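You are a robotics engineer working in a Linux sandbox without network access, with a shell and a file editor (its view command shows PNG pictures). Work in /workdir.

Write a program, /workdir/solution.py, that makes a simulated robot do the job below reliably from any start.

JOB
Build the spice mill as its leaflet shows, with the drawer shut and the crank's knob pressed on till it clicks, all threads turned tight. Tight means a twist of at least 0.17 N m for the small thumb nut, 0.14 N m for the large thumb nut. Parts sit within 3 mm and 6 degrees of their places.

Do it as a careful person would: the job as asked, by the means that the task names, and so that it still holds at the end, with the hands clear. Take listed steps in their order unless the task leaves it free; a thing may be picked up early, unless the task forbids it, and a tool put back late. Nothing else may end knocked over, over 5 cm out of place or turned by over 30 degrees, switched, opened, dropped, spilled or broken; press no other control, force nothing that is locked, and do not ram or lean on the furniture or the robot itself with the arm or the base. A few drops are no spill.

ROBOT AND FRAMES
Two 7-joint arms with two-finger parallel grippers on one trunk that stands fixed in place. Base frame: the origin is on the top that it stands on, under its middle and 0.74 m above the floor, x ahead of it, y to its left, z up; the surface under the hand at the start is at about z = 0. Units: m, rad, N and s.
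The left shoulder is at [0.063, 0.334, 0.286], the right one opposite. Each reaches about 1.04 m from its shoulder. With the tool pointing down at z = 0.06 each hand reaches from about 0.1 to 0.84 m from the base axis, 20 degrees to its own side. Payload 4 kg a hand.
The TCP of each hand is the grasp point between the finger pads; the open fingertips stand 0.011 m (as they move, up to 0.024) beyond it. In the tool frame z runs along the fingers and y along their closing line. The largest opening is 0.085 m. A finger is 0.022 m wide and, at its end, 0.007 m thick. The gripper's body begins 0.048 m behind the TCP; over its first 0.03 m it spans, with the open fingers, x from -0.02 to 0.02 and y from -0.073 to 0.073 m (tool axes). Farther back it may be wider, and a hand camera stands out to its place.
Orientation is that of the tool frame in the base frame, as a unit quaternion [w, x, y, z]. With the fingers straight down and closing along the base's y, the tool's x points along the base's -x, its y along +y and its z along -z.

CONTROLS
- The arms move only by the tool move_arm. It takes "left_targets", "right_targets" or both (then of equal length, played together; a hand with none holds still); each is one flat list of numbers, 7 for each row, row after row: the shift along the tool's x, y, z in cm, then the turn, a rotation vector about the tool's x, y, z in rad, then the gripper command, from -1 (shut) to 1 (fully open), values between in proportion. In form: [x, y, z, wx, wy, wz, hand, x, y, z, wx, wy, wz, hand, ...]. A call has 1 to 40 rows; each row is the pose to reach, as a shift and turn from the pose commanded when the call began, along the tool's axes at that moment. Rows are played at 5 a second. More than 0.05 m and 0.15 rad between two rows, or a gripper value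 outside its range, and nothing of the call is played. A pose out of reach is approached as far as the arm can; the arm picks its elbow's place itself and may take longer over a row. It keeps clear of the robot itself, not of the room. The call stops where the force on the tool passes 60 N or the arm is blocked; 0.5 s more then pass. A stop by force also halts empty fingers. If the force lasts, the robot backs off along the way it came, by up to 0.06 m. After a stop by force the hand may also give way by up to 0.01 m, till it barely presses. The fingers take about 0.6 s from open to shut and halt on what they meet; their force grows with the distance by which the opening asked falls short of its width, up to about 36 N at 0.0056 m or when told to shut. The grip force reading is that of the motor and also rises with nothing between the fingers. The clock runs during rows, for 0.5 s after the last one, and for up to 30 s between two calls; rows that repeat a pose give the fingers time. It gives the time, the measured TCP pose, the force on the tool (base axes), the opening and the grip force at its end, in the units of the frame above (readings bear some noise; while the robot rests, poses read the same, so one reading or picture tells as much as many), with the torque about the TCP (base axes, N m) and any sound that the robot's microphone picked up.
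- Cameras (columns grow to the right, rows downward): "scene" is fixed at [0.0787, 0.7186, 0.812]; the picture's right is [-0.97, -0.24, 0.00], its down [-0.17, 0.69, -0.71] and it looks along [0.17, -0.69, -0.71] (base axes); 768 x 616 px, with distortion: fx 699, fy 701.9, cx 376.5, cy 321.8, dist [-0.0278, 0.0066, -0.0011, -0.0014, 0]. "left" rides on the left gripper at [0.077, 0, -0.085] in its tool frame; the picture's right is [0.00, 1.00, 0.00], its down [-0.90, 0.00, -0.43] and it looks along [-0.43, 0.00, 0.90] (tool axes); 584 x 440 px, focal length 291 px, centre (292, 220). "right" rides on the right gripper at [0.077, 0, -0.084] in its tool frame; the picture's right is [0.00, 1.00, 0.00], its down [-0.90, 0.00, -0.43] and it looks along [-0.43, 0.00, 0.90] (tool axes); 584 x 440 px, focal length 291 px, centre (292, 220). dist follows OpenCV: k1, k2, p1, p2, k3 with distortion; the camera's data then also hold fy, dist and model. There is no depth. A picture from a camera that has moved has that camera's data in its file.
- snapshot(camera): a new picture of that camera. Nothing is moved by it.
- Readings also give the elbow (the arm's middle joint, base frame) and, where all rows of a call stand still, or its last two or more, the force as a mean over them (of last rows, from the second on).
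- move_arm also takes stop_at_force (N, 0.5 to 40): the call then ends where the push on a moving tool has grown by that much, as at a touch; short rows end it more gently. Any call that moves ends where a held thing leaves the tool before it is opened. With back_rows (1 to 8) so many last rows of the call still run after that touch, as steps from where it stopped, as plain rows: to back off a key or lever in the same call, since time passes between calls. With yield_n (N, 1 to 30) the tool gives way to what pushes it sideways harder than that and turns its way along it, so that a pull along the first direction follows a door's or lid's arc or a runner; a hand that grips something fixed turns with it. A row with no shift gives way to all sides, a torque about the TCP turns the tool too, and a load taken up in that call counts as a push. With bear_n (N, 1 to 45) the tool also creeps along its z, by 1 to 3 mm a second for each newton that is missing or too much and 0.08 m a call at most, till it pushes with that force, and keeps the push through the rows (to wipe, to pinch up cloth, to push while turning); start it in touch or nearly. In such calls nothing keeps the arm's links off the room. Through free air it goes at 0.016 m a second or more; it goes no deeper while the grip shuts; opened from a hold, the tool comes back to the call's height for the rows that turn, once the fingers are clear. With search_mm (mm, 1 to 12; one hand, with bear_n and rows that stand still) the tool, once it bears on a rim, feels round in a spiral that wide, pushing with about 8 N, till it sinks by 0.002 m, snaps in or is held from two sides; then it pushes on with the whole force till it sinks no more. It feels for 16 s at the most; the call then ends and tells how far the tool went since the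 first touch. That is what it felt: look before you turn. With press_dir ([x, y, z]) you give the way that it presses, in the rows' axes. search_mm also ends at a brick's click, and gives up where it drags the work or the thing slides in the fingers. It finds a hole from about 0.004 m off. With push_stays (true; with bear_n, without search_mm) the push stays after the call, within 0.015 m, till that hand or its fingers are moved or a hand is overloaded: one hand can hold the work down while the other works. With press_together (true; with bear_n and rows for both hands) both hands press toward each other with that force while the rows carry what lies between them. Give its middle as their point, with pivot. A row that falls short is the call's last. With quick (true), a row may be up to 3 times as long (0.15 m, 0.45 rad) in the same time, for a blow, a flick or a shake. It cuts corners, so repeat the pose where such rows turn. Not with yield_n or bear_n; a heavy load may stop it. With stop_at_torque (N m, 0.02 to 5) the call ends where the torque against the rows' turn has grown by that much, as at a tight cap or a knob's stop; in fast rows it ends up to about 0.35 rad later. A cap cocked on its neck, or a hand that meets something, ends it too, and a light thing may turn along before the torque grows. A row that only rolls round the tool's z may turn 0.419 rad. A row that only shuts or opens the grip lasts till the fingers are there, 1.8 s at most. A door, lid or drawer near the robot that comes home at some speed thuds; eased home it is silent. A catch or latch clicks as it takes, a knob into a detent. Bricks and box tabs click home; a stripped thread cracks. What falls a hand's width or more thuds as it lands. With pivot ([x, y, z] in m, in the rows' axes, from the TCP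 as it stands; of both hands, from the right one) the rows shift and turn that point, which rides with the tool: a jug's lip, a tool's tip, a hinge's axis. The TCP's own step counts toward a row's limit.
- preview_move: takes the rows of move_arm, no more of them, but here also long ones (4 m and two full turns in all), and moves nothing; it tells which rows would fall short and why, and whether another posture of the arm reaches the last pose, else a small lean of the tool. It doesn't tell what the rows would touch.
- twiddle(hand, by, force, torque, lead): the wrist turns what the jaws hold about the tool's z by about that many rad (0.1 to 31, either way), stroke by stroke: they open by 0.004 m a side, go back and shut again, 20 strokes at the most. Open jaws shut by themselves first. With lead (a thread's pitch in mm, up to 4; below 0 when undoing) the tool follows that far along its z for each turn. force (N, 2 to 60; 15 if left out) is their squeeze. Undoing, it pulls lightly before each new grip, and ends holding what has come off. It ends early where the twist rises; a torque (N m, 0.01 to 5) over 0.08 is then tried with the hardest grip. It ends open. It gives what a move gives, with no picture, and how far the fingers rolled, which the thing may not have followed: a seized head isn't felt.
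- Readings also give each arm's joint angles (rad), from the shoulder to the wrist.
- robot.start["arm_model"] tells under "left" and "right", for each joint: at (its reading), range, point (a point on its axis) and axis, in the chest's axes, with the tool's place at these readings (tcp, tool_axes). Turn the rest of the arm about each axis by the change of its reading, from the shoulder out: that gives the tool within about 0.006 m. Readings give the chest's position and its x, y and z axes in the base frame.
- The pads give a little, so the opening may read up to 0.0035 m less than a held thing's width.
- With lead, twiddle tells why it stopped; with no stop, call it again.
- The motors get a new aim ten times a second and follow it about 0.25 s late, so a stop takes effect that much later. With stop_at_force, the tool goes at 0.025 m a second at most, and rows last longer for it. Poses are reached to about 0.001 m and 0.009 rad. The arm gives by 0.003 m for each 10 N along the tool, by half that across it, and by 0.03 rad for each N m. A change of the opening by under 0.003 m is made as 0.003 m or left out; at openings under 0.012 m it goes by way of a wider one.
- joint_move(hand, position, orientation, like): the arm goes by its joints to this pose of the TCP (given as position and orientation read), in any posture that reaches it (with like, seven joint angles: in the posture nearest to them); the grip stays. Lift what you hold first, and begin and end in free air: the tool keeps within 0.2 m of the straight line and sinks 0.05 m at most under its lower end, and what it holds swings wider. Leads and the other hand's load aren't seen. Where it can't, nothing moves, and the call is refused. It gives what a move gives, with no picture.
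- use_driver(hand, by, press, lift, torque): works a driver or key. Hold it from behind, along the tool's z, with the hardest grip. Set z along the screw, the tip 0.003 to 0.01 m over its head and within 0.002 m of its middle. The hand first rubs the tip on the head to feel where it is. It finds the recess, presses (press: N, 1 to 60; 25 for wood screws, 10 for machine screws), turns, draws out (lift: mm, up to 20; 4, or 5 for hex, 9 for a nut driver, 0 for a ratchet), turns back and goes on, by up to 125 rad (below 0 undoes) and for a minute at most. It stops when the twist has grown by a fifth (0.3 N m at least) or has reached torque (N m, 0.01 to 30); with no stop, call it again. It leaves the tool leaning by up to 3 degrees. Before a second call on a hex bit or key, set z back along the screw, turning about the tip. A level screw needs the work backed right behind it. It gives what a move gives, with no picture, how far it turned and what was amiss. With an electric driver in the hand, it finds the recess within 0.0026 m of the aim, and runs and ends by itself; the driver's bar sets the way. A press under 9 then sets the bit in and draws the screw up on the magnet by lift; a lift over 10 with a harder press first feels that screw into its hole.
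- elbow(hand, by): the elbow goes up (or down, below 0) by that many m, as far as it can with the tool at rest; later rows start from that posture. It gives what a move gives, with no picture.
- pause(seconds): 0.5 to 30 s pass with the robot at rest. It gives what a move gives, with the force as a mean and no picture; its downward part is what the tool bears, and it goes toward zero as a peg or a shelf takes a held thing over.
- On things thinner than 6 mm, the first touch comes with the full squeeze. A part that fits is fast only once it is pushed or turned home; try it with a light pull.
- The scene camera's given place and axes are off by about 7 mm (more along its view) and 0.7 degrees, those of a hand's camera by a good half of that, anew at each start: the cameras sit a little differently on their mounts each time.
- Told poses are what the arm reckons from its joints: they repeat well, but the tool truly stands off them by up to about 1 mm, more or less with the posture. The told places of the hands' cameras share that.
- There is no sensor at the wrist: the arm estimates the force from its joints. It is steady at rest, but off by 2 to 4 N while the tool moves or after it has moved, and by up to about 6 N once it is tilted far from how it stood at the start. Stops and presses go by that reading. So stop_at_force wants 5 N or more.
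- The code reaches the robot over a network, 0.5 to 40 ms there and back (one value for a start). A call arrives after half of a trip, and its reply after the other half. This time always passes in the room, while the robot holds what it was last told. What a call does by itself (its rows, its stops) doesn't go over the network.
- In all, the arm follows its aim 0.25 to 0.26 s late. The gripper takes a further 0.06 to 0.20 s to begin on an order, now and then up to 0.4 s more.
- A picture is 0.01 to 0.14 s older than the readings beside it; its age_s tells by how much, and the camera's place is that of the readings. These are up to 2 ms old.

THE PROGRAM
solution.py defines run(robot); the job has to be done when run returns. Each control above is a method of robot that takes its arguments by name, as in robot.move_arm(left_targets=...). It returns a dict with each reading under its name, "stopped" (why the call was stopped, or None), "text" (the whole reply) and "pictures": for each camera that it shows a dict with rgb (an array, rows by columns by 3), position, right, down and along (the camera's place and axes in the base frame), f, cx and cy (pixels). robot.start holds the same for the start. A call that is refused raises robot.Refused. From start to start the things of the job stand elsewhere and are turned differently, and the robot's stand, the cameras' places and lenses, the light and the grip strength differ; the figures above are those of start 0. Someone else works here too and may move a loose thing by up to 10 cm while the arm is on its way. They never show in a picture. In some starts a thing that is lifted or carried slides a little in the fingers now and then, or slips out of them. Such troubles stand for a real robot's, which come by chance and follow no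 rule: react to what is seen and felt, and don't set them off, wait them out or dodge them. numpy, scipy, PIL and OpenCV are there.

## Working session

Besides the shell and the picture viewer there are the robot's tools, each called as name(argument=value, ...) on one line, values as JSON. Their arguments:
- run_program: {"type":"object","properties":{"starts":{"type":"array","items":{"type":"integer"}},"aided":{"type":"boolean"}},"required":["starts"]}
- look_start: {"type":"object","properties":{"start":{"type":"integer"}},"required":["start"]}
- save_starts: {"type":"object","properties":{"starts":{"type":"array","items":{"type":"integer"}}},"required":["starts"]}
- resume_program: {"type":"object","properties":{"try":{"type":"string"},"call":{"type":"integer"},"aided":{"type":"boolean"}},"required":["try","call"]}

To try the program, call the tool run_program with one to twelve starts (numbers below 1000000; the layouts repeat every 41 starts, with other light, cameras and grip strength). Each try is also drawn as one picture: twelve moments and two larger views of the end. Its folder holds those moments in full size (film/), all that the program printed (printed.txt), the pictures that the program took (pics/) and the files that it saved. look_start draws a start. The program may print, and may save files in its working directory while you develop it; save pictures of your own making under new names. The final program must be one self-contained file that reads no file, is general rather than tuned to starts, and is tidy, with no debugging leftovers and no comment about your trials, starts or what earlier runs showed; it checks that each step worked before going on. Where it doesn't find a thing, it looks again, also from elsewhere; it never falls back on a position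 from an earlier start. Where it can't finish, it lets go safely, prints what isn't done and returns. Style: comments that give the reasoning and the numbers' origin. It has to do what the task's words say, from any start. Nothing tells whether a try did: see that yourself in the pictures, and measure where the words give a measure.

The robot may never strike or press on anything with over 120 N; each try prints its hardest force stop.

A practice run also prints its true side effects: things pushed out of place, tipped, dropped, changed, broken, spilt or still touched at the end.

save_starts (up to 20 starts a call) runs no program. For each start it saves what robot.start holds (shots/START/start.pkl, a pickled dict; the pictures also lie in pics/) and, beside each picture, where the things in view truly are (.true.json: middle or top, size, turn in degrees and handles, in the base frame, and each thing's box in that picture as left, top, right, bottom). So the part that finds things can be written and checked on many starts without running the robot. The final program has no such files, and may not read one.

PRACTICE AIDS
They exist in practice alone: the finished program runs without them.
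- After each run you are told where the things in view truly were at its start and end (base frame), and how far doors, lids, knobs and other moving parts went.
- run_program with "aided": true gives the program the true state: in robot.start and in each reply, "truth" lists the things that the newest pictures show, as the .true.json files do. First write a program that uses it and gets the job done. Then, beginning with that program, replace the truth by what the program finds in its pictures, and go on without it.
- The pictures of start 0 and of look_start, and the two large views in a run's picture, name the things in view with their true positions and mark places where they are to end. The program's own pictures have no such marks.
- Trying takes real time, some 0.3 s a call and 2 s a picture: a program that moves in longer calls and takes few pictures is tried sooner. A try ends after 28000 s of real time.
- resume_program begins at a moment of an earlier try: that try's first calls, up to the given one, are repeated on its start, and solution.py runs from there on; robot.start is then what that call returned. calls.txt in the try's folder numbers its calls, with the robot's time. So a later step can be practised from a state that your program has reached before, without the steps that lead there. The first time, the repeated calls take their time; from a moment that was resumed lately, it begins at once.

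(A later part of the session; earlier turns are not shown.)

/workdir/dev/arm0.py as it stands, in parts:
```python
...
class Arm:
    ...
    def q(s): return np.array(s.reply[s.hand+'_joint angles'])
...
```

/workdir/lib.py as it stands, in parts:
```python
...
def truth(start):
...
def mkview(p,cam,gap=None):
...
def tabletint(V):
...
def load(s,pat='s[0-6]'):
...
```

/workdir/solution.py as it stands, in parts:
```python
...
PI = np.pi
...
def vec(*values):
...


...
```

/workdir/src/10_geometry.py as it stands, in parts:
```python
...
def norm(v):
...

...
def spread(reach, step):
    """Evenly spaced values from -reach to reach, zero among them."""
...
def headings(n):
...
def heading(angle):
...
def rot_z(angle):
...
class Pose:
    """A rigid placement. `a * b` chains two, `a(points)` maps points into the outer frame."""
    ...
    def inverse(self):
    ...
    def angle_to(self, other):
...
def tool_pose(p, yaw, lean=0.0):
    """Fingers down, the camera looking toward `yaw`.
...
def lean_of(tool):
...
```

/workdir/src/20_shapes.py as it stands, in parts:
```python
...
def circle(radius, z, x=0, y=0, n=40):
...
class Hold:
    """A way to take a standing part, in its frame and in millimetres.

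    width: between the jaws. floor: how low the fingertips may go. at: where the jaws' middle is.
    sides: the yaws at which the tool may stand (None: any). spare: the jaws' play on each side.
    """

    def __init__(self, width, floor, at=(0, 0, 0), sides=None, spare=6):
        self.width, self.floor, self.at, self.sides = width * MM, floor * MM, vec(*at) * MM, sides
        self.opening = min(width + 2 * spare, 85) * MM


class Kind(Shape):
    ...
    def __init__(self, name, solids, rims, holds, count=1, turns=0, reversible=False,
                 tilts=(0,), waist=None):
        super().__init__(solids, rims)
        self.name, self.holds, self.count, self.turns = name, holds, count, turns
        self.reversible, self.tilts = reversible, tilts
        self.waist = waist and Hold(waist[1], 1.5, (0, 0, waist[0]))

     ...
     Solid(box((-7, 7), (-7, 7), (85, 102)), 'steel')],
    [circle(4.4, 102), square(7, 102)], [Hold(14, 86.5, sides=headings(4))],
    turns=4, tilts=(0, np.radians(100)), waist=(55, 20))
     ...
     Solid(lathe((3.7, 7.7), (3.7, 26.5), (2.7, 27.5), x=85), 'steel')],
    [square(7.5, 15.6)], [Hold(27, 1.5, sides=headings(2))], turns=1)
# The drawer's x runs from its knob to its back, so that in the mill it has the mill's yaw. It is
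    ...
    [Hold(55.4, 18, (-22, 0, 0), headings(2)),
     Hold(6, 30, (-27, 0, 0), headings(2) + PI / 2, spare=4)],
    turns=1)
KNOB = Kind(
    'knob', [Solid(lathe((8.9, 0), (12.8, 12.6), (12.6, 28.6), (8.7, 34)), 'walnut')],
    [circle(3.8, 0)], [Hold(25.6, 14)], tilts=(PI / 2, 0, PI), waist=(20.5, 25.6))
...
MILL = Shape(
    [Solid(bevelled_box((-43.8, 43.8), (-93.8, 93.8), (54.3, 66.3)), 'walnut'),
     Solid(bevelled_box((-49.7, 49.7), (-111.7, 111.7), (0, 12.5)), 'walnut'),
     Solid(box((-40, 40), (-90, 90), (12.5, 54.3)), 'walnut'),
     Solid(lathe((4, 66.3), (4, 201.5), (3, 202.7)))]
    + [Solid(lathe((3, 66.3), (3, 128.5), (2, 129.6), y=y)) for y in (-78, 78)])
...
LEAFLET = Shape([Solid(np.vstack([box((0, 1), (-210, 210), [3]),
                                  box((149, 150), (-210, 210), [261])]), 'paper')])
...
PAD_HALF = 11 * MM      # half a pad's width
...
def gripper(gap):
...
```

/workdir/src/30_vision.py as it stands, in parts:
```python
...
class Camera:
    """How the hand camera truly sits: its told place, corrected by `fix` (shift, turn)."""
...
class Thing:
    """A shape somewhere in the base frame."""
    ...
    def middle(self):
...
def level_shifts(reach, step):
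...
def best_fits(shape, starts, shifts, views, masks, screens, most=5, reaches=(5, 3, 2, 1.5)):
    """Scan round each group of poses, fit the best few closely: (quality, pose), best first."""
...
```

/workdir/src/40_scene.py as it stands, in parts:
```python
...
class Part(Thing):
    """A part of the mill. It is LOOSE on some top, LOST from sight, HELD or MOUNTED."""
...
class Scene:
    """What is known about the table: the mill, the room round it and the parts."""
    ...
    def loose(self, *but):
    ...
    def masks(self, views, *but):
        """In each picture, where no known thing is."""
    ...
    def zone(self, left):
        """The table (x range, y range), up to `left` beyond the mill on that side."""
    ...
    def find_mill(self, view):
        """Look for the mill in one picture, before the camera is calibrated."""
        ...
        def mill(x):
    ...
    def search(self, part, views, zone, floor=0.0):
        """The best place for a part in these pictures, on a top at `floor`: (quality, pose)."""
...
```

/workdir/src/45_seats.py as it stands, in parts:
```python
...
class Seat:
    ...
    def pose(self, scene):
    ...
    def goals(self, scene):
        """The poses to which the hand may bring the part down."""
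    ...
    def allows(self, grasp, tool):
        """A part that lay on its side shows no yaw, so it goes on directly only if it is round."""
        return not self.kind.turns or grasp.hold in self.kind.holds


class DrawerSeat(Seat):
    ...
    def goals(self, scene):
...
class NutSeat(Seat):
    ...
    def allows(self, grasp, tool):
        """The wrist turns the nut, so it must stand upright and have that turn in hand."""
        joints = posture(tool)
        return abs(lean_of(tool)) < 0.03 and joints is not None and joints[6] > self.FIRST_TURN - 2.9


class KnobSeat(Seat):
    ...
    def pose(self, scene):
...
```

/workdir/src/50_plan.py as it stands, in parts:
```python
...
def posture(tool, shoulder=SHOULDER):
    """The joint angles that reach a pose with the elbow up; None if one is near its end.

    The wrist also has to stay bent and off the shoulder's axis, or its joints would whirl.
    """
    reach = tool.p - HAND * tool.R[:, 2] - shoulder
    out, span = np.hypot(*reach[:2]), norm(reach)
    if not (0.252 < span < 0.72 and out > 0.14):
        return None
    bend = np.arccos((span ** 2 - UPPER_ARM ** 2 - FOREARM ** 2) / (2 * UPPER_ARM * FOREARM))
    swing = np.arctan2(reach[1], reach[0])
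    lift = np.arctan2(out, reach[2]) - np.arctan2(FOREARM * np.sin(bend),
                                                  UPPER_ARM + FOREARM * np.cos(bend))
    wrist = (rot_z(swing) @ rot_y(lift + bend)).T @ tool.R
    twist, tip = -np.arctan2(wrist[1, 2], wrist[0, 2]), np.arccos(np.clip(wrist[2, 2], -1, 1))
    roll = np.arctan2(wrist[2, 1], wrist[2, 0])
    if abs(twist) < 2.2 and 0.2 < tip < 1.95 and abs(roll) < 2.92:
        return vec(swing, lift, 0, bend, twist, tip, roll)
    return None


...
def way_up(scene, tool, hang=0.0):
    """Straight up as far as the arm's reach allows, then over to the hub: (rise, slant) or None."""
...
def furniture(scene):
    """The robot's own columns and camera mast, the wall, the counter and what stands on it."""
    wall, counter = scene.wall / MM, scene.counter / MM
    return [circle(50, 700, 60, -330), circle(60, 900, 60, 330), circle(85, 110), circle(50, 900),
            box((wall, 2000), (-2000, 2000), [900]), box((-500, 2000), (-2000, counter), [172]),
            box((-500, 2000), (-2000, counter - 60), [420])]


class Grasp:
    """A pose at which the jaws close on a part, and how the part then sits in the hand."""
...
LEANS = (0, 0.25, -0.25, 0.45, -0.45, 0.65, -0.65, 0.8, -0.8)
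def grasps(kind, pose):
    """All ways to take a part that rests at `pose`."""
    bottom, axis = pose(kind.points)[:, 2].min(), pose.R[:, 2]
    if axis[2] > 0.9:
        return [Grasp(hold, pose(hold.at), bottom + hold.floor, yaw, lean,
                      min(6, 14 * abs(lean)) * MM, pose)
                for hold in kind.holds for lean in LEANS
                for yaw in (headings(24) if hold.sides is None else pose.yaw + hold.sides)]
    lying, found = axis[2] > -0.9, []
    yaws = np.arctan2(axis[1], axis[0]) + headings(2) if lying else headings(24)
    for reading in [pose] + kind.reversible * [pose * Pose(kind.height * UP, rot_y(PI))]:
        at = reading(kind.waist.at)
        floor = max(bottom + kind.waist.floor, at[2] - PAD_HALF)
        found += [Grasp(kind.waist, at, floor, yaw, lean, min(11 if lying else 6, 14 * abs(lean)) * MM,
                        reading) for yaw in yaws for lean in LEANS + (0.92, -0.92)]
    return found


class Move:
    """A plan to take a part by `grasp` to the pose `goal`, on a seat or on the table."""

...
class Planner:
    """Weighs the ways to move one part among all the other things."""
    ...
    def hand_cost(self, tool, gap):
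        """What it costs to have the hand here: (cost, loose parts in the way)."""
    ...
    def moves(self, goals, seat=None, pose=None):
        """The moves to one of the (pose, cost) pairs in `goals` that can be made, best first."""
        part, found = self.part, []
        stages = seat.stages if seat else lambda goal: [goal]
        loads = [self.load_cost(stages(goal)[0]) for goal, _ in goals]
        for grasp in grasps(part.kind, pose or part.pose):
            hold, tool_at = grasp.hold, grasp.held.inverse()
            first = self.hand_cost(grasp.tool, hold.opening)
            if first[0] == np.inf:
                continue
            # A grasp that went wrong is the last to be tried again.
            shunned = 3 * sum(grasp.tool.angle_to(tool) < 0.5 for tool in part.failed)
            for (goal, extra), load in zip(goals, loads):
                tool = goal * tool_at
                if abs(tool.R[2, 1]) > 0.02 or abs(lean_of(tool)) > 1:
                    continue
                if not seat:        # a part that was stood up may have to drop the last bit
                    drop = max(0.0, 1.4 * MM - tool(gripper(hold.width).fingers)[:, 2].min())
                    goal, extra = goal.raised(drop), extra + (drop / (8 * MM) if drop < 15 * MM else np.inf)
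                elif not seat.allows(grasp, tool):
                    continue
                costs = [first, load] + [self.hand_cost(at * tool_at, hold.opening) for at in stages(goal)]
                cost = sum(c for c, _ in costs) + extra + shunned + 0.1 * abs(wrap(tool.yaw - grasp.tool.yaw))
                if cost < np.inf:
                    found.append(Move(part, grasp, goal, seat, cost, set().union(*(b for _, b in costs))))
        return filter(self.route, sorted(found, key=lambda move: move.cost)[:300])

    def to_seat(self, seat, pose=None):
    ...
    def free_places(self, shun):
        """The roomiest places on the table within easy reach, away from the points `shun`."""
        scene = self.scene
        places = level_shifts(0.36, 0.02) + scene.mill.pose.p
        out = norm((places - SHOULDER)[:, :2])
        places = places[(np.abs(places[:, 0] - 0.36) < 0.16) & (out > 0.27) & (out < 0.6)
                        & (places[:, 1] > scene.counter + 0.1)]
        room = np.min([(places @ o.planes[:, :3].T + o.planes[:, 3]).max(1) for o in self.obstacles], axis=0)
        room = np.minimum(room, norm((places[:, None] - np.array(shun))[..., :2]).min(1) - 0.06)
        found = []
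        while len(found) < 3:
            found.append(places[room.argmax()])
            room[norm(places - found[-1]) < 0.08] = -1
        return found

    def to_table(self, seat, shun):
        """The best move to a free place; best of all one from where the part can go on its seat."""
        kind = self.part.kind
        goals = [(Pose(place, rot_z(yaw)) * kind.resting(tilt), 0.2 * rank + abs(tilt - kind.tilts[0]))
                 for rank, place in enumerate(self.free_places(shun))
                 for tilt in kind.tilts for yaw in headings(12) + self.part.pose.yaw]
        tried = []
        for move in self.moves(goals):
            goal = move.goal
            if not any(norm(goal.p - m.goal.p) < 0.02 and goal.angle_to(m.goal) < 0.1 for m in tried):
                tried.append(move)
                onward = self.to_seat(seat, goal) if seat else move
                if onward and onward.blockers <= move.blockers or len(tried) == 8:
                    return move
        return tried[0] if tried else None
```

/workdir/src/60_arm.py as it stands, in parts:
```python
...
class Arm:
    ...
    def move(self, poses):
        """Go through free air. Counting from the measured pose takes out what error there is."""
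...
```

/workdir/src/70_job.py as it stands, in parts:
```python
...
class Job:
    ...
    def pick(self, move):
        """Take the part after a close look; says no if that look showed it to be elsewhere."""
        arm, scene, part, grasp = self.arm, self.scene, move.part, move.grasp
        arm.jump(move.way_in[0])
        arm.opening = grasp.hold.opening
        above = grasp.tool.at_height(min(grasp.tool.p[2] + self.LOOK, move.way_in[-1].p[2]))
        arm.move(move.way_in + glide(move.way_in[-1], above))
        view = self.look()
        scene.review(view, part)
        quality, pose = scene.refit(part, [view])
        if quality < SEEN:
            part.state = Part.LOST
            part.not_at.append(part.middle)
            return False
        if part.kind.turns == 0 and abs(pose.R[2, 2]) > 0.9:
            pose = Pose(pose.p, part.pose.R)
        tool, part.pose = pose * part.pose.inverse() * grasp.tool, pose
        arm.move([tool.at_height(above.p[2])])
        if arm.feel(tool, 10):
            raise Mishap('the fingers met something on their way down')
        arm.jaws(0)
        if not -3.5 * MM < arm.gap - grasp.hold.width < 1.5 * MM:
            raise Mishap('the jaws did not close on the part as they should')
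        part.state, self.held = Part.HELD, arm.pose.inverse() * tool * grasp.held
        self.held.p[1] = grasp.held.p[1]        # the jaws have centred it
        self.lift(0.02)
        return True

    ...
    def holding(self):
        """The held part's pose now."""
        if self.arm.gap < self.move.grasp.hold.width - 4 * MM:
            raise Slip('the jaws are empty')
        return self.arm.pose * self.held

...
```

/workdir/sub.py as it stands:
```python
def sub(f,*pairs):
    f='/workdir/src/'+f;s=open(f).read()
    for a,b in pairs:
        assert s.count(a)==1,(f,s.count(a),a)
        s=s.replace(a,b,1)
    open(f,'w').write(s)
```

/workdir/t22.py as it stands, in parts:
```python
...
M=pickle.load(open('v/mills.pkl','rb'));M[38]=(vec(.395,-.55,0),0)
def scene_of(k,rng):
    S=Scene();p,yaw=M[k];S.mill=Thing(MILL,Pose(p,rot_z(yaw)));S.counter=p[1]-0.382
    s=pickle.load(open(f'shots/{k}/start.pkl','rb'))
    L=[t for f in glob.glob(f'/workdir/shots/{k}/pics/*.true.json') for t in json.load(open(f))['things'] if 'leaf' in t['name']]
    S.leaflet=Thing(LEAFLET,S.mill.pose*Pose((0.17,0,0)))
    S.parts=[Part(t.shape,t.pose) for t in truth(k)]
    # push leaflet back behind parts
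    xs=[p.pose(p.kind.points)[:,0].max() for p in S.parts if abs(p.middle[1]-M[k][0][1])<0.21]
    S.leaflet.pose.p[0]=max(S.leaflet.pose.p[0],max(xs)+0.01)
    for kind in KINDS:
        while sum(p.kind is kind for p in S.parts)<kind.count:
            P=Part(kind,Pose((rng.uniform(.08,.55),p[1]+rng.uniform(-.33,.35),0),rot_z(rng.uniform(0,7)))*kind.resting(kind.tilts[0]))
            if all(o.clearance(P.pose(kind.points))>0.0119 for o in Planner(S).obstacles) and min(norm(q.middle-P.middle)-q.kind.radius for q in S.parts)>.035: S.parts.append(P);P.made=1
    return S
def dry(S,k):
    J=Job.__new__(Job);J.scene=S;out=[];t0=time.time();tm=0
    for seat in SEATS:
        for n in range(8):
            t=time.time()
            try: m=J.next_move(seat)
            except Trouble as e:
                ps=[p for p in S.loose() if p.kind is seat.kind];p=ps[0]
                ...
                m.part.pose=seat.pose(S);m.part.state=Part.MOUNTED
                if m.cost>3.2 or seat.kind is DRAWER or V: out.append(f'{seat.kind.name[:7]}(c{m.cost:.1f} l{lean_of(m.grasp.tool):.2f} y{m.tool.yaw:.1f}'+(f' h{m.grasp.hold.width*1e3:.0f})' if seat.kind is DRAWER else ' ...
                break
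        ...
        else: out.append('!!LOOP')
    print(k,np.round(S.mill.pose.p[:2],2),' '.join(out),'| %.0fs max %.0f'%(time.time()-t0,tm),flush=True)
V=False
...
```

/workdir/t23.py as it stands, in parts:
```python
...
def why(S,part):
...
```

View /workdir/v/a.png

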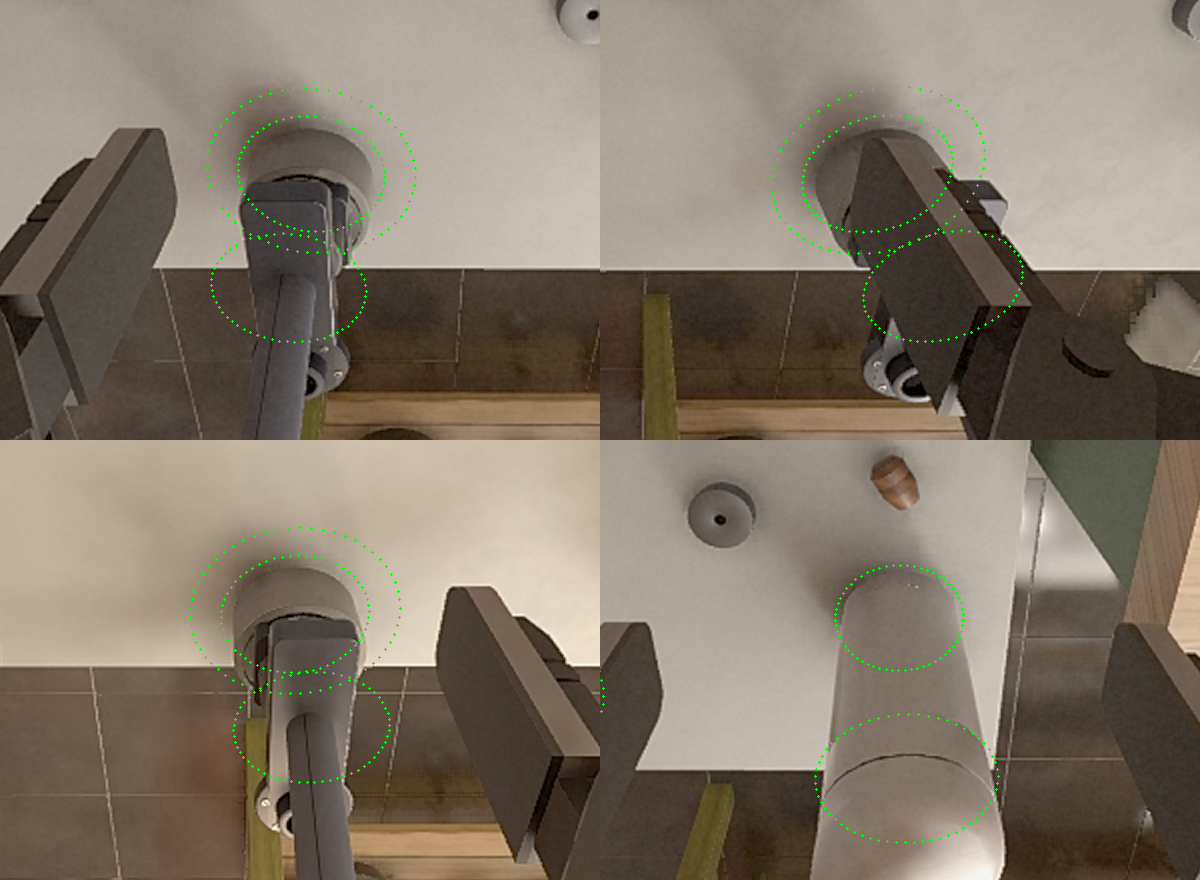

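```bash
cd /workdir && python3 - <<'E'
from sub import sub
sub('20_shapes.py',
("""    sides: the yaws at which the tool may stand (None: any). spare: the jaws' play on each side.
""","""    sides: the yaws at which the tool may stand (None: any). spare: the jaws' play on each side.
    cost: how much worse it is than the best. rough: it is only good for putting the part aside.
"""),
("sides=None, spare=6):","sides=None, spare=6, cost=0.0, rough=False):"),
("        self.opening = min(width + 2 * spare, 85) * MM\n","        self.opening, self.cost, self.rough = min(width + 2 * spare, 85) * MM, cost + rough, rough\n"),
("self.waist = waist and Hold(waist[1], 1.5, (0, 0, waist[0]))","self.waist = waist and Hold(waist[1], 1.5, (0, 0, waist[0]), rough=bool(turns))\n        self.ends = Hold(self.height / MM, 1.5, self.middle / MM, rough=True)"),
("[Hold(14, 86.5, sides=headings(4))],","\n    [Hold(14, 86.5, sides=headings(4)), Hold(20, 64, rough=True)],"),
("[Hold(27, 1.5, sides=headings(2))], turns=1)","[Hold(27, 1.5, sides=headings(2)), Hold(27, 9.2, cost=0.8)], turns=1)"),
("     Hold(6, 30, (-27, 0, 0), headings(2) + PI / 2, spare=4)],","""     Hold(6, 30, (-27, 0, 0), headings(2) + PI / 2, spare=4, cost=0.5),
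     Hold(3.6, 23, (44.2, 0, 0), headings(2) + PI / 2, spare=5, rough=True)]
    + [Hold(3.6, 23, (5, y, 0), headings(2), spare=5, rough=True) for y in (-25.7, 25.7)],"""))
sub('45_seats.py',('''        """A part that lay on its side shows no yaw, so it goes on directly only if it is round."""
        return not self.kind.turns or grasp.hold in self.kind.holds
''','''        return not grasp.hold.rough
'''),("        return abs(lean_of(tool)) < 0.03 and joints","        return not grasp.hold.rough and abs(lean_of(tool)) < 0.03 and joints"))
sub('50_plan.py',("circle(50, 700, 60, -330), circle(60, 900, 60, 330), circle(85, 110), circle(50, 900),","circle(50, 700, 60, -330), circle(60, 900, 60, 330), circle(55, 110), circle(30, 900),"),
("""                        reading) for yaw in yaws for lean in LEANS + (0.92, -0.92)]
""","""                        reading) for yaw in yaws for lean in LEANS + (0.92, -0.92)]
    if lying and kind.height < 0.07:
        at = pose(kind.ends.at)
        found += [Grasp(kind.ends, at, max(bottom + kind.ends.floor, at[2] - PAD_HALF), yaw + PI / 2, lean,
                        min(6, 14 * abs(lean)) * MM, pose) for yaw in yaws for lean in LEANS + (0.92, -0.92)]
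"""),
("+ extra + shunned +","+ extra + hold.cost + shunned +"))
E
sed -i 's/square(7, 102)\], $/square(7, 102)],/' src/20_shapes.py
cat > t25.py <<'E'
exec(open('lib.py').read())
M=pickle.load(open('v/mills.pkl','rb'));M[38]=(vec(.395,-.55,0),0);out={}
for k in map(int,sys.argv[1:]):
    s=pickle.load(open(f'shots/{k}/start.pkl','rb'));S=Scene();V=mkview(s['pictures']['right'],S.camera,0.085);S.find_mill(V)
    S.mill=Thing(MILL,Pose(M[k][0],rot_z(M[k][1])));S.counter=M[k][0][1]-.382
    S.parts=[Part(t.shape,t.pose) for t in truth(k)]
    C=Camera();W=mkview(s['pictures']['left'],C,0.085);C.table=tabletint(W);Vs=[V,W]
    starts=[[S.mill.pose*Pose((0.18,y,0),rot_z(yaw)) for yaw in spread(0.24,0.015)] for y in spread(0.14,0.14)]
    best=max([best_fits(LEAFLET,starts,level_shifts(0.072,0.004),[v],S.masks([v]),[S.mill])[:1] or [(0,None)] for v in Vs],key=lambda f:f[0][0])[0]
    S.leaflet=Thing(LEAFLET,best[1]);kn=None
    if not any(p.kind is KNOB for p in S.parts):
        kn=max([S.search(Part(KNOB,None,Part.LOST),[v],S.zone(.42)) for v in Vs],key=lambda f:f[0])
    out[k]=(best,kn);print(k,'%.2f'%best[0],(best[1].p-M[k][0])[:2],'%.2f'%best[1].yaw,kn and ('knob %.2f'%kn[0],kn[1] and kn[1].p[:2]),end=' ; ')
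pickle.dump(out,open(f'v/leaf{sys.argv[1]}.pkl','wb'))
E
export OMP_NUM_THREADS=1 OPENBLAS_NUM_THREADS=1; (python3 t25.py $(seq 0 19) > a.txt 2>&1 &  python3 t25.py $(seq 20 39) > b.txt 2>&1; wait; cat a.txt b.txt | sed 's/array//g')
```

```text
0 0.62 [ 0.189 -0.015] -0.03 ('knob 0.80', ([ 0.159, -0.335])) ; 1 0.79 [ 0.191 -0.033] -0.01 None ; 2 0.80 [ 0.191 -0.034] -0.03 ('knob 0.84', ([ 0.497, -0.217])) ; 3 0.68 [0.191 0.059] -0.05 ('knob 0.86', ([ 0.648, -0.348])) ; 4 0.75 [0.179 0.019] 0.02 None ; 5 0.62 [0.168 0.12 ] -0.07 ('knob 0.82', ([ 0.276, -0.256])) ; 6 0.88 [0.149 0.039] -0.09 ('knob 0.84', ([ 0.47, -0.33])) ; 7 0.70 [0.168 0.024] 0.02 ('knob 0.75', ([ 0.322, -0.513])) ; 8 0.76 [ 0.188 -0.   ] 0.01 None ; 9 0.67 [ 0.188 -0.   ] 0.00 ('knob 0.86', ([ 0.305, -0.179])) ; 10 0.72 [0.194 0.003] -0.03 ('knob 0.78', ([ 0.467, -0.362])) ; 11 0.68 [ 0.2   -0.006] 0.01 ('knob 0.85', ([ 0.344, -0.197])) ; 12 0.75 [ 0.186 -0.056] -0.01 ('knob 0.86', ([ 0.487, -0.391])) ; 13 0.80 [ 0.187 -0.039] -0.03 ('knob 0.82', ([0.429, 0.024])) ; 14 0.81 [ 0.185 -0.007] 0.02 None ; 15 0.77 [ 0.181 -0.012] -0.01 None ; 16 0.86 [ 0.189 -0.001] -0.01 ('knob 0.87', ([ 0.661, -0.461])) ; 17 0.38 [ 0.193 -0.003] 0.00 ('knob 0.86', ([ 0.228, -0.87 ])) ; 18 0.68 [ 0.169 -0.021] -0.00 ('knob 0.17', ([0.548, 0.041])) ; 19 0.76 [ 0.197 -0.001] -0.02 ('knob 0.81', ([ 0.332, -0.225])) ; 20 0.57 [ 0.183 -0.004] -0.00 None ; 21 0.68 [0.188 0.001] -0.01 ('knob 0.84', ([ 0.429, -0.236])) ; 22 0.78 [0.185 0.005] -0.01 ('knob 0.80', ([ 0.435, -0.032])) ; 23 0.88 [0.185 0.005] 0.03 ('knob 0.87', ([ 0.352, -0.331])) ; 24 0.63 [0.207 0.013] 0.01 None ; 25 0.74 [0.193 0.008] -0.01 ('knob 0.87', ([ 0.468, -0.338])) ; 26 0.58 [ 0.186 -0.013] -0.01 ('knob 0.84', ([ 0.217, -0.365])) ; 27 0.81 [0.187 0.003]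 0.01 ('knob 0.39', ([ 0.632, -0.539])) ; 28 0.74 [0.185 0.023] -0.01 None ; 29 0.72 [0.184 0.036] -0.01 ('knob 0.30', ([ 0.096, -0.293])) ; 30 0.85 [ 0.197 -0.014] -0.01 ('knob 0.85', ([ 0.316, -0.243])) ; 31 0.87 [ 0.197 -0.014] -0.00 ('knob 0.84', ([ 0.203, -0.294])) ; 32 0.32 [0.19  0.074] 0.01 ('knob 0.83', ([ 0.494, -0.618])) ; 33 0.76 [0.188 0.   ] 0.01 ('knob 0.87', ([ 0.327, -0.531])) ; 34 0.62 [0.188 0.05 ] -0.01 ('knob 0.84', ([ 0.433, -0.471])) ; 35 0.60 [ 0.191 -0.005] 0.01 ('knob 0.69', ([ 0.506, -0.455])) ; 36 0.74 [0.19  0.012] -0.02 ('knob 0.65', ([ 0.457, -0.504])) ; 37 0.60 [0.196 0.025] -0.02 ('knob 0.72', ([ 0.259, -0.023])) ; 38 0.35 [0.181 0.037] 0.00 ('knob 0.81', ([ 0.177, -0.713])) ; 39 0.83 [ 0.182 -0.005] -0.04 ('knob 0.87', ([ 0.48 , -0.022])) ; 
```

```bash
cd /workdir && python3 - <<'E'
s=open('t22.py').read()
a=s.index("    s=pickle.load(open(f'shots");b=s.index("    for kind in KINDS:")
s=s[:a]+"""    (q,L),kn=LF[k];S.leaflet=Thing(LEAFLET,L);S.parts=[Part(t.shape,t.pose) for t in truth(k)]
    if kn and kn[0]>.35: S.parts.append(Part(KNOB,kn[1]))
"""+s[b:]
s=s.replace("def scene_of","LF={**pickle.load(open('v/leaf0.pkl','rb')),**pickle.load(open('v/leaf20.pkl','rb'))}\ndef scene_of")
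s=s.replace("if m.cost>3.2 or seat.kind is DRAWER or V:","if m.cost>3.2 or V:").replace("    print(k,np.round","    if V or len(out)>4 or '!!' in ''.join(out) or '(' in ''.join(out): print(k,np.round")
open('t22.py','w').write(s)
E
export OMP_NUM_THREADS=1 OPENBLAS_NUM_THREADS=1; (python3 t22.py $(seq 0 19) > a.txt 2>&1 &  python3 t22.py $(seq 20 39) > b.txt 2>&1; wait; cat a.txt b.txt)
```

```text
12 [ 0.35 -0.05] >burr ring >pillar >small thu >large thu >knob | 9s max 1
15 [ 0.39 -0.2 ] >drawer >upper bur >large thu !!knob [ 0.327 -0.286] | 8s max 1
19 [ 0.39 -0.1 ] >burr ring >large thu !!knob [ 0.334 -0.208] | 7s max 1
27 [ 0.4 -0.3] !!knob [ 0.62  -0.526] | 6s max 1
28 [ 0.4 -0.3] >drawer >drawer >drawer >drawer >drawer >drawer >drawer >drawer !!LOOP !!burr ring [ 0.312 -0.289] >knob | 18s max 2
37 [ 0.34 -0.06] >drawer >drawer >drawer >drawer >drawer >drawer >drawer >drawer !!LOOP !!knob [ 0.269 -0.037] | 20s max 2
38 [ 0.4  -0.55] >pillar >small thu >small thu >small thu >small thu >small thu >small thu >small thu >small thu >small thu !!LOOP | 19s max 2
```

```bash
cd /workdir && cat > t26.py <<'E'
exec(open('t23.py').read().split("if __name__")[0])
for k,name,xy in [(15,'knob',(0,0)),(19,'knob',(0,0)),(27,'knob',(0,0)),(28,'burr ring',(0,0)),(37,'knob',(0,0))]:
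    S=scene_of(k,np.random.default_rng(k));p=min([p for p in S.parts if p.kind.name.startswith(name)],key=lambda p:norm(p.middle[:2]-xy))
    print(k,S.mill.pose.p[:2],'leaf',S.leaflet.pose.p[:2],end=' ');why(S,p)
for k in (28,37):
    S=scene_of(k,np.random.default_rng(k));p=[p for p in S.parts if p.kind is DRAWER][0];m=Planner(S,p).to_seat(SEATS[0])
    print(k,m and (m.cost,[(b.kind.name,b.middle[:2]) for b in m.blockers]))
S=scene_of(38,np.random.default_rng(38));print([p.middle for p in S.parts if p.kind is SMALL_NUT],S.mill.pose.p)
for y in (-.078,.078):
    print([(round(a,1),round(q[6],2)) for a in headings(24) for q in [posture(tool_pose(S.mill.pose.p+(0,y,.14),a))] if q is not None and q[6]>1.8])
E
export OMP_NUM_THREADS=1 OPENBLAS_NUM_THREADS=1; python3 t26.py | sed 's/np.float64//g'
```

```text
15 [ 0.391 -0.196] leaf [ 0.572 -0.208] knob [ 0.327 -0.286] yaw 2.57 {'posture': 30, 'hit mill': 12, 'low': 2} []
19 [ 0.395 -0.104] leaf [ 0.591 -0.105] knob [ 0.334 -0.208] yaw 1.41 {'hit mill+upper burr': 5, 'hit mill': 20, 'low': 3, 'posture': 15, 'hit furn+mill': 1} []
27 [ 0.404 -0.301] leaf [ 0.59  -0.298] knob [ 0.62  -0.526] yaw 2.33 {'hit leaflet': 9, 'hit furn+leaflet': 7, 'posture': 14, 'hit large thumb nut+leaflet': 7, 'hit furn+large thumb nut+leaflet': 6, 'low': 1} []
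28 [ 0.396 -0.304] leaf [ 0.581 -0.28 ] burr ring [ 0.312 -0.289] yaw -2.91 {'posture': 141, 'hit mill': 74, 'hit hopper+mill': 1} []
37 [ 0.341 -0.056] leaf [ 0.537 -0.03 ] knob [ 0.269 -0.037] yaw -0.93 {'hit mill': 24, 'posture': 17, 'low': 3} []
28 ((13.186923426844906), [('burr ring', array([ 0.312, -0.289]))])
37 None
[array([ 0.212, -0.227,  0.007]), array([ 0.244, -0.339,  0.007])] [ 0.395 -0.55   0.   ]
[((4.5), (2.04)), ((4.7), (2.3)), ((5.0), (2.56)), ((5.2), (2.82))]
[((4.7), (1.97)), ((5.0), (2.23)), ((5.2), (2.5)), ((5.5), (2.76))]
```

```bash
cd /workdir && cat > t26.py <<'E'
exec(open('t23.py').read().split("if __name__")[0])
S=scene_of(38,np.random.default_rng(38))
for seat in SEATS[:11]:
    p=[p for p in S.loose() if p.kind is seat.kind][0]
    if isinstance(seat,NutSeat):
        P=Planner(S,p);g=grasps(p.kind,p.pose)[0]
        for goal in seat.goals(S):
            T=goal*g.held.inverse()
            if seat.allows(g,T):
                h=gripper(g.hold.opening);w=way_up(S,T,.025)
                print(round(T.yaw,1),P.hand_cost(T,g.hold.opening),w and [x[-1].p for x in w],S.counter)
        print(P.to_seat(seat))
    p.pose=seat.pose(S);p.state=Part.MOUNTED
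seat=SEATS[11];p=[p for p in S.loose() if p.kind is seat.kind][0];print(Planner(S,p).to_seat(seat))
E
export OMP_NUM_THREADS=1 OPENBLAS_NUM_THREADS=1; python3 t26.py | sed 's/np.float64//g'
```

```text
-1.4 ((0.18733550553216072), set()) [array([ 0.395, -0.628,  0.29 ]), array([ 0.395, -0.628,  0.29 ])] -0.932
-1.2 ((0.38188689028989053), set()) [array([ 0.395, -0.628,  0.29 ]), array([ 0.395, -0.628,  0.29 ])] -0.932
-2.0 ((0.18339219943205776), set()) [array([ 0.395, -0.628,  0.29 ]), array([ 0.395, -0.628,  0.29 ])] -0.932
-1.7 ((0.1853993904092971), set()) [array([ 0.395, -0.628,  0.29 ]), array([ 0.395, -0.628,  0.29 ])] -0.932
None
None
```

```bash
cd /workdir && python3 - <<'E'
from sub import sub
sub('50_plan.py',
("""    twist, tip = -np.arctan2(wrist[1, 2], wrist[0, 2]), np.arccos(np.clip(wrist[2, 2], -1, 1))
    roll = np.arctan2(wrist[2, 1], wrist[2, 0])
    if abs(twist) < 2.2 and 0.2 < tip < 1.95 and abs(roll) < 2.92:
""","""    twist, tip = -np.arctan2(wrist[1, 2], wrist[0, 2]), np.arccos(np.clip(wrist[2, 2], -1, 1))
    roll = np.arctan2(wrist[2, 1], wrist[2, 0])
    if abs(twist) < np.clip(6 * tip, 0.3, 2.2) and 0.03 < tip < 1.95 and abs(roll) < 2.92:
"""),
("The wrist also has to stay bent and off the shoulder's axis, or its joints would whirl.","The wrist also has to stay off the shoulder's axis, and may be nearly straight only while it\n    isn't twisted: else joints would whirl."),
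("(out > 0.27)","(out > 0.3)"),
("""        kind = self.part.kind
        goals""","""        kind = self.part.kind
        goals"""),
("""            if not any(norm(goal.p - m.goal.p) < 0.02 and goal.angle_to(m.goal) < 0.1 for m in tried):
""","""            axis = 0 if kind.turns else 2       # only this axis tells two poses apart
            if not any(norm(goal.p - m.goal.p) < 0.02 and goal.R[:, axis] @ m.goal.R[:, axis] > 0.8 for m in tried):
"""),
("or len(tried) == 8:\n                    return move","or len(tried) == 12:\n                    return move"))
s=open('src/50_plan.py').read()
a=s.index("    if lying and kind.height < 0.07:");b=s.index("    return found\n\n\nclass Move")
s=s[:a]+'''    # In a tight spot, a lying part is taken at any angle; the jaws turn it straight as they close.
    at = pose(kind.middle)
    for yaw in yaws[0] + headings(12) if lying else ():
        width = np.ptp(pose(kind.points) @ heading(yaw + PI / 2)) / MM
        hold = Hold(width, 0, spare=4, rough=True)
        found += [Grasp(hold, at, max(bottom + 1.5 * MM, at[2] - under), yaw, lean, min(6, 14 * abs(lean)) * MM, pose)
                  for lean in LEANS for under in (PAD_HALF, 4 * MM) if width < 70]
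'''+s[b:]
open('src/50_plan.py','w').write(s)
sub('20_shapes.py',("\n        self.ends = Hold(self.height / MM, 1.5, self.middle / MM, rough=True)",""))
sub('70_job.py',("        if not -3.5 * MM < arm.gap - grasp.hold.width < 1.5 * MM:","        if not grasp.hold.least < arm.gap < grasp.hold.width + 1.5 * MM:"),
("self.move.grasp.hold.width - 4 * MM","self.move.grasp.hold.least"))
sub('20_shapes.py',("self.cost, self.rough = min(width + 2 * spare, 85) * MM, cost + rough, rough\n","self.cost, self.rough = min(width + 2 * spare, 85) * MM, cost + rough, rough\n        self.least = max(0.4 * width, width - (15 if rough else 3.5)) * MM     # the gap with it held\n"))
E
export OMP_NUM_THREADS=1 OPENBLAS_NUM_THREADS=1; (python3 t22.py 15 19 27 > a.txt 2>&1 &  python3 t22.py 28 37 38 > b.txt 2>&1; wait; cat a.txt b.txt)
```

```text
15 [ 0.39 -0.2 ] >drawer >upper bur >large thu !!knob [ 0.327 -0.286] | 10s max 2
19 [ 0.39 -0.1 ] >burr ring >large thu !!knob [ 0.334 -0.208] | 8s max 1
27 [ 0.4 -0.3] !!knob [ 0.62  -0.526] | 6s max 1
```

```bash
cd /workdir && ls && wc -l src/*.py
```

```text
a.txt
b.txt
cal.pkl
cal.py
dev
geo.py
lib.py
log.txt
millfit.py
mont.py
partfit.py
pics
rectify.py
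runs
shots
solution.py
src
start0
stats.py
stats2.py
strips.pkl
sub.py
t1.py
t10.py
t11.py
t12.py
t13.py
t14.py
t15.py
t16.py
t17.py
t18.py
t19.py
t2.py
t20.py
t21.py
t22.py
t23.py
t24.py
t25.py
t26.py
t3.py
t4.py
t5.py
t6.py
t7.py
t8.py
t9.py
v
zoom.py
  118 src/10_geometry.py
  247 src/20_shapes.py
  339 src/30_vision.py
  218 src/40_scene.py
  103 src/45_seats.py
  292 src/50_plan.py
  125 src/60_arm.py
  421 src/70_job.py
 1863 total
```

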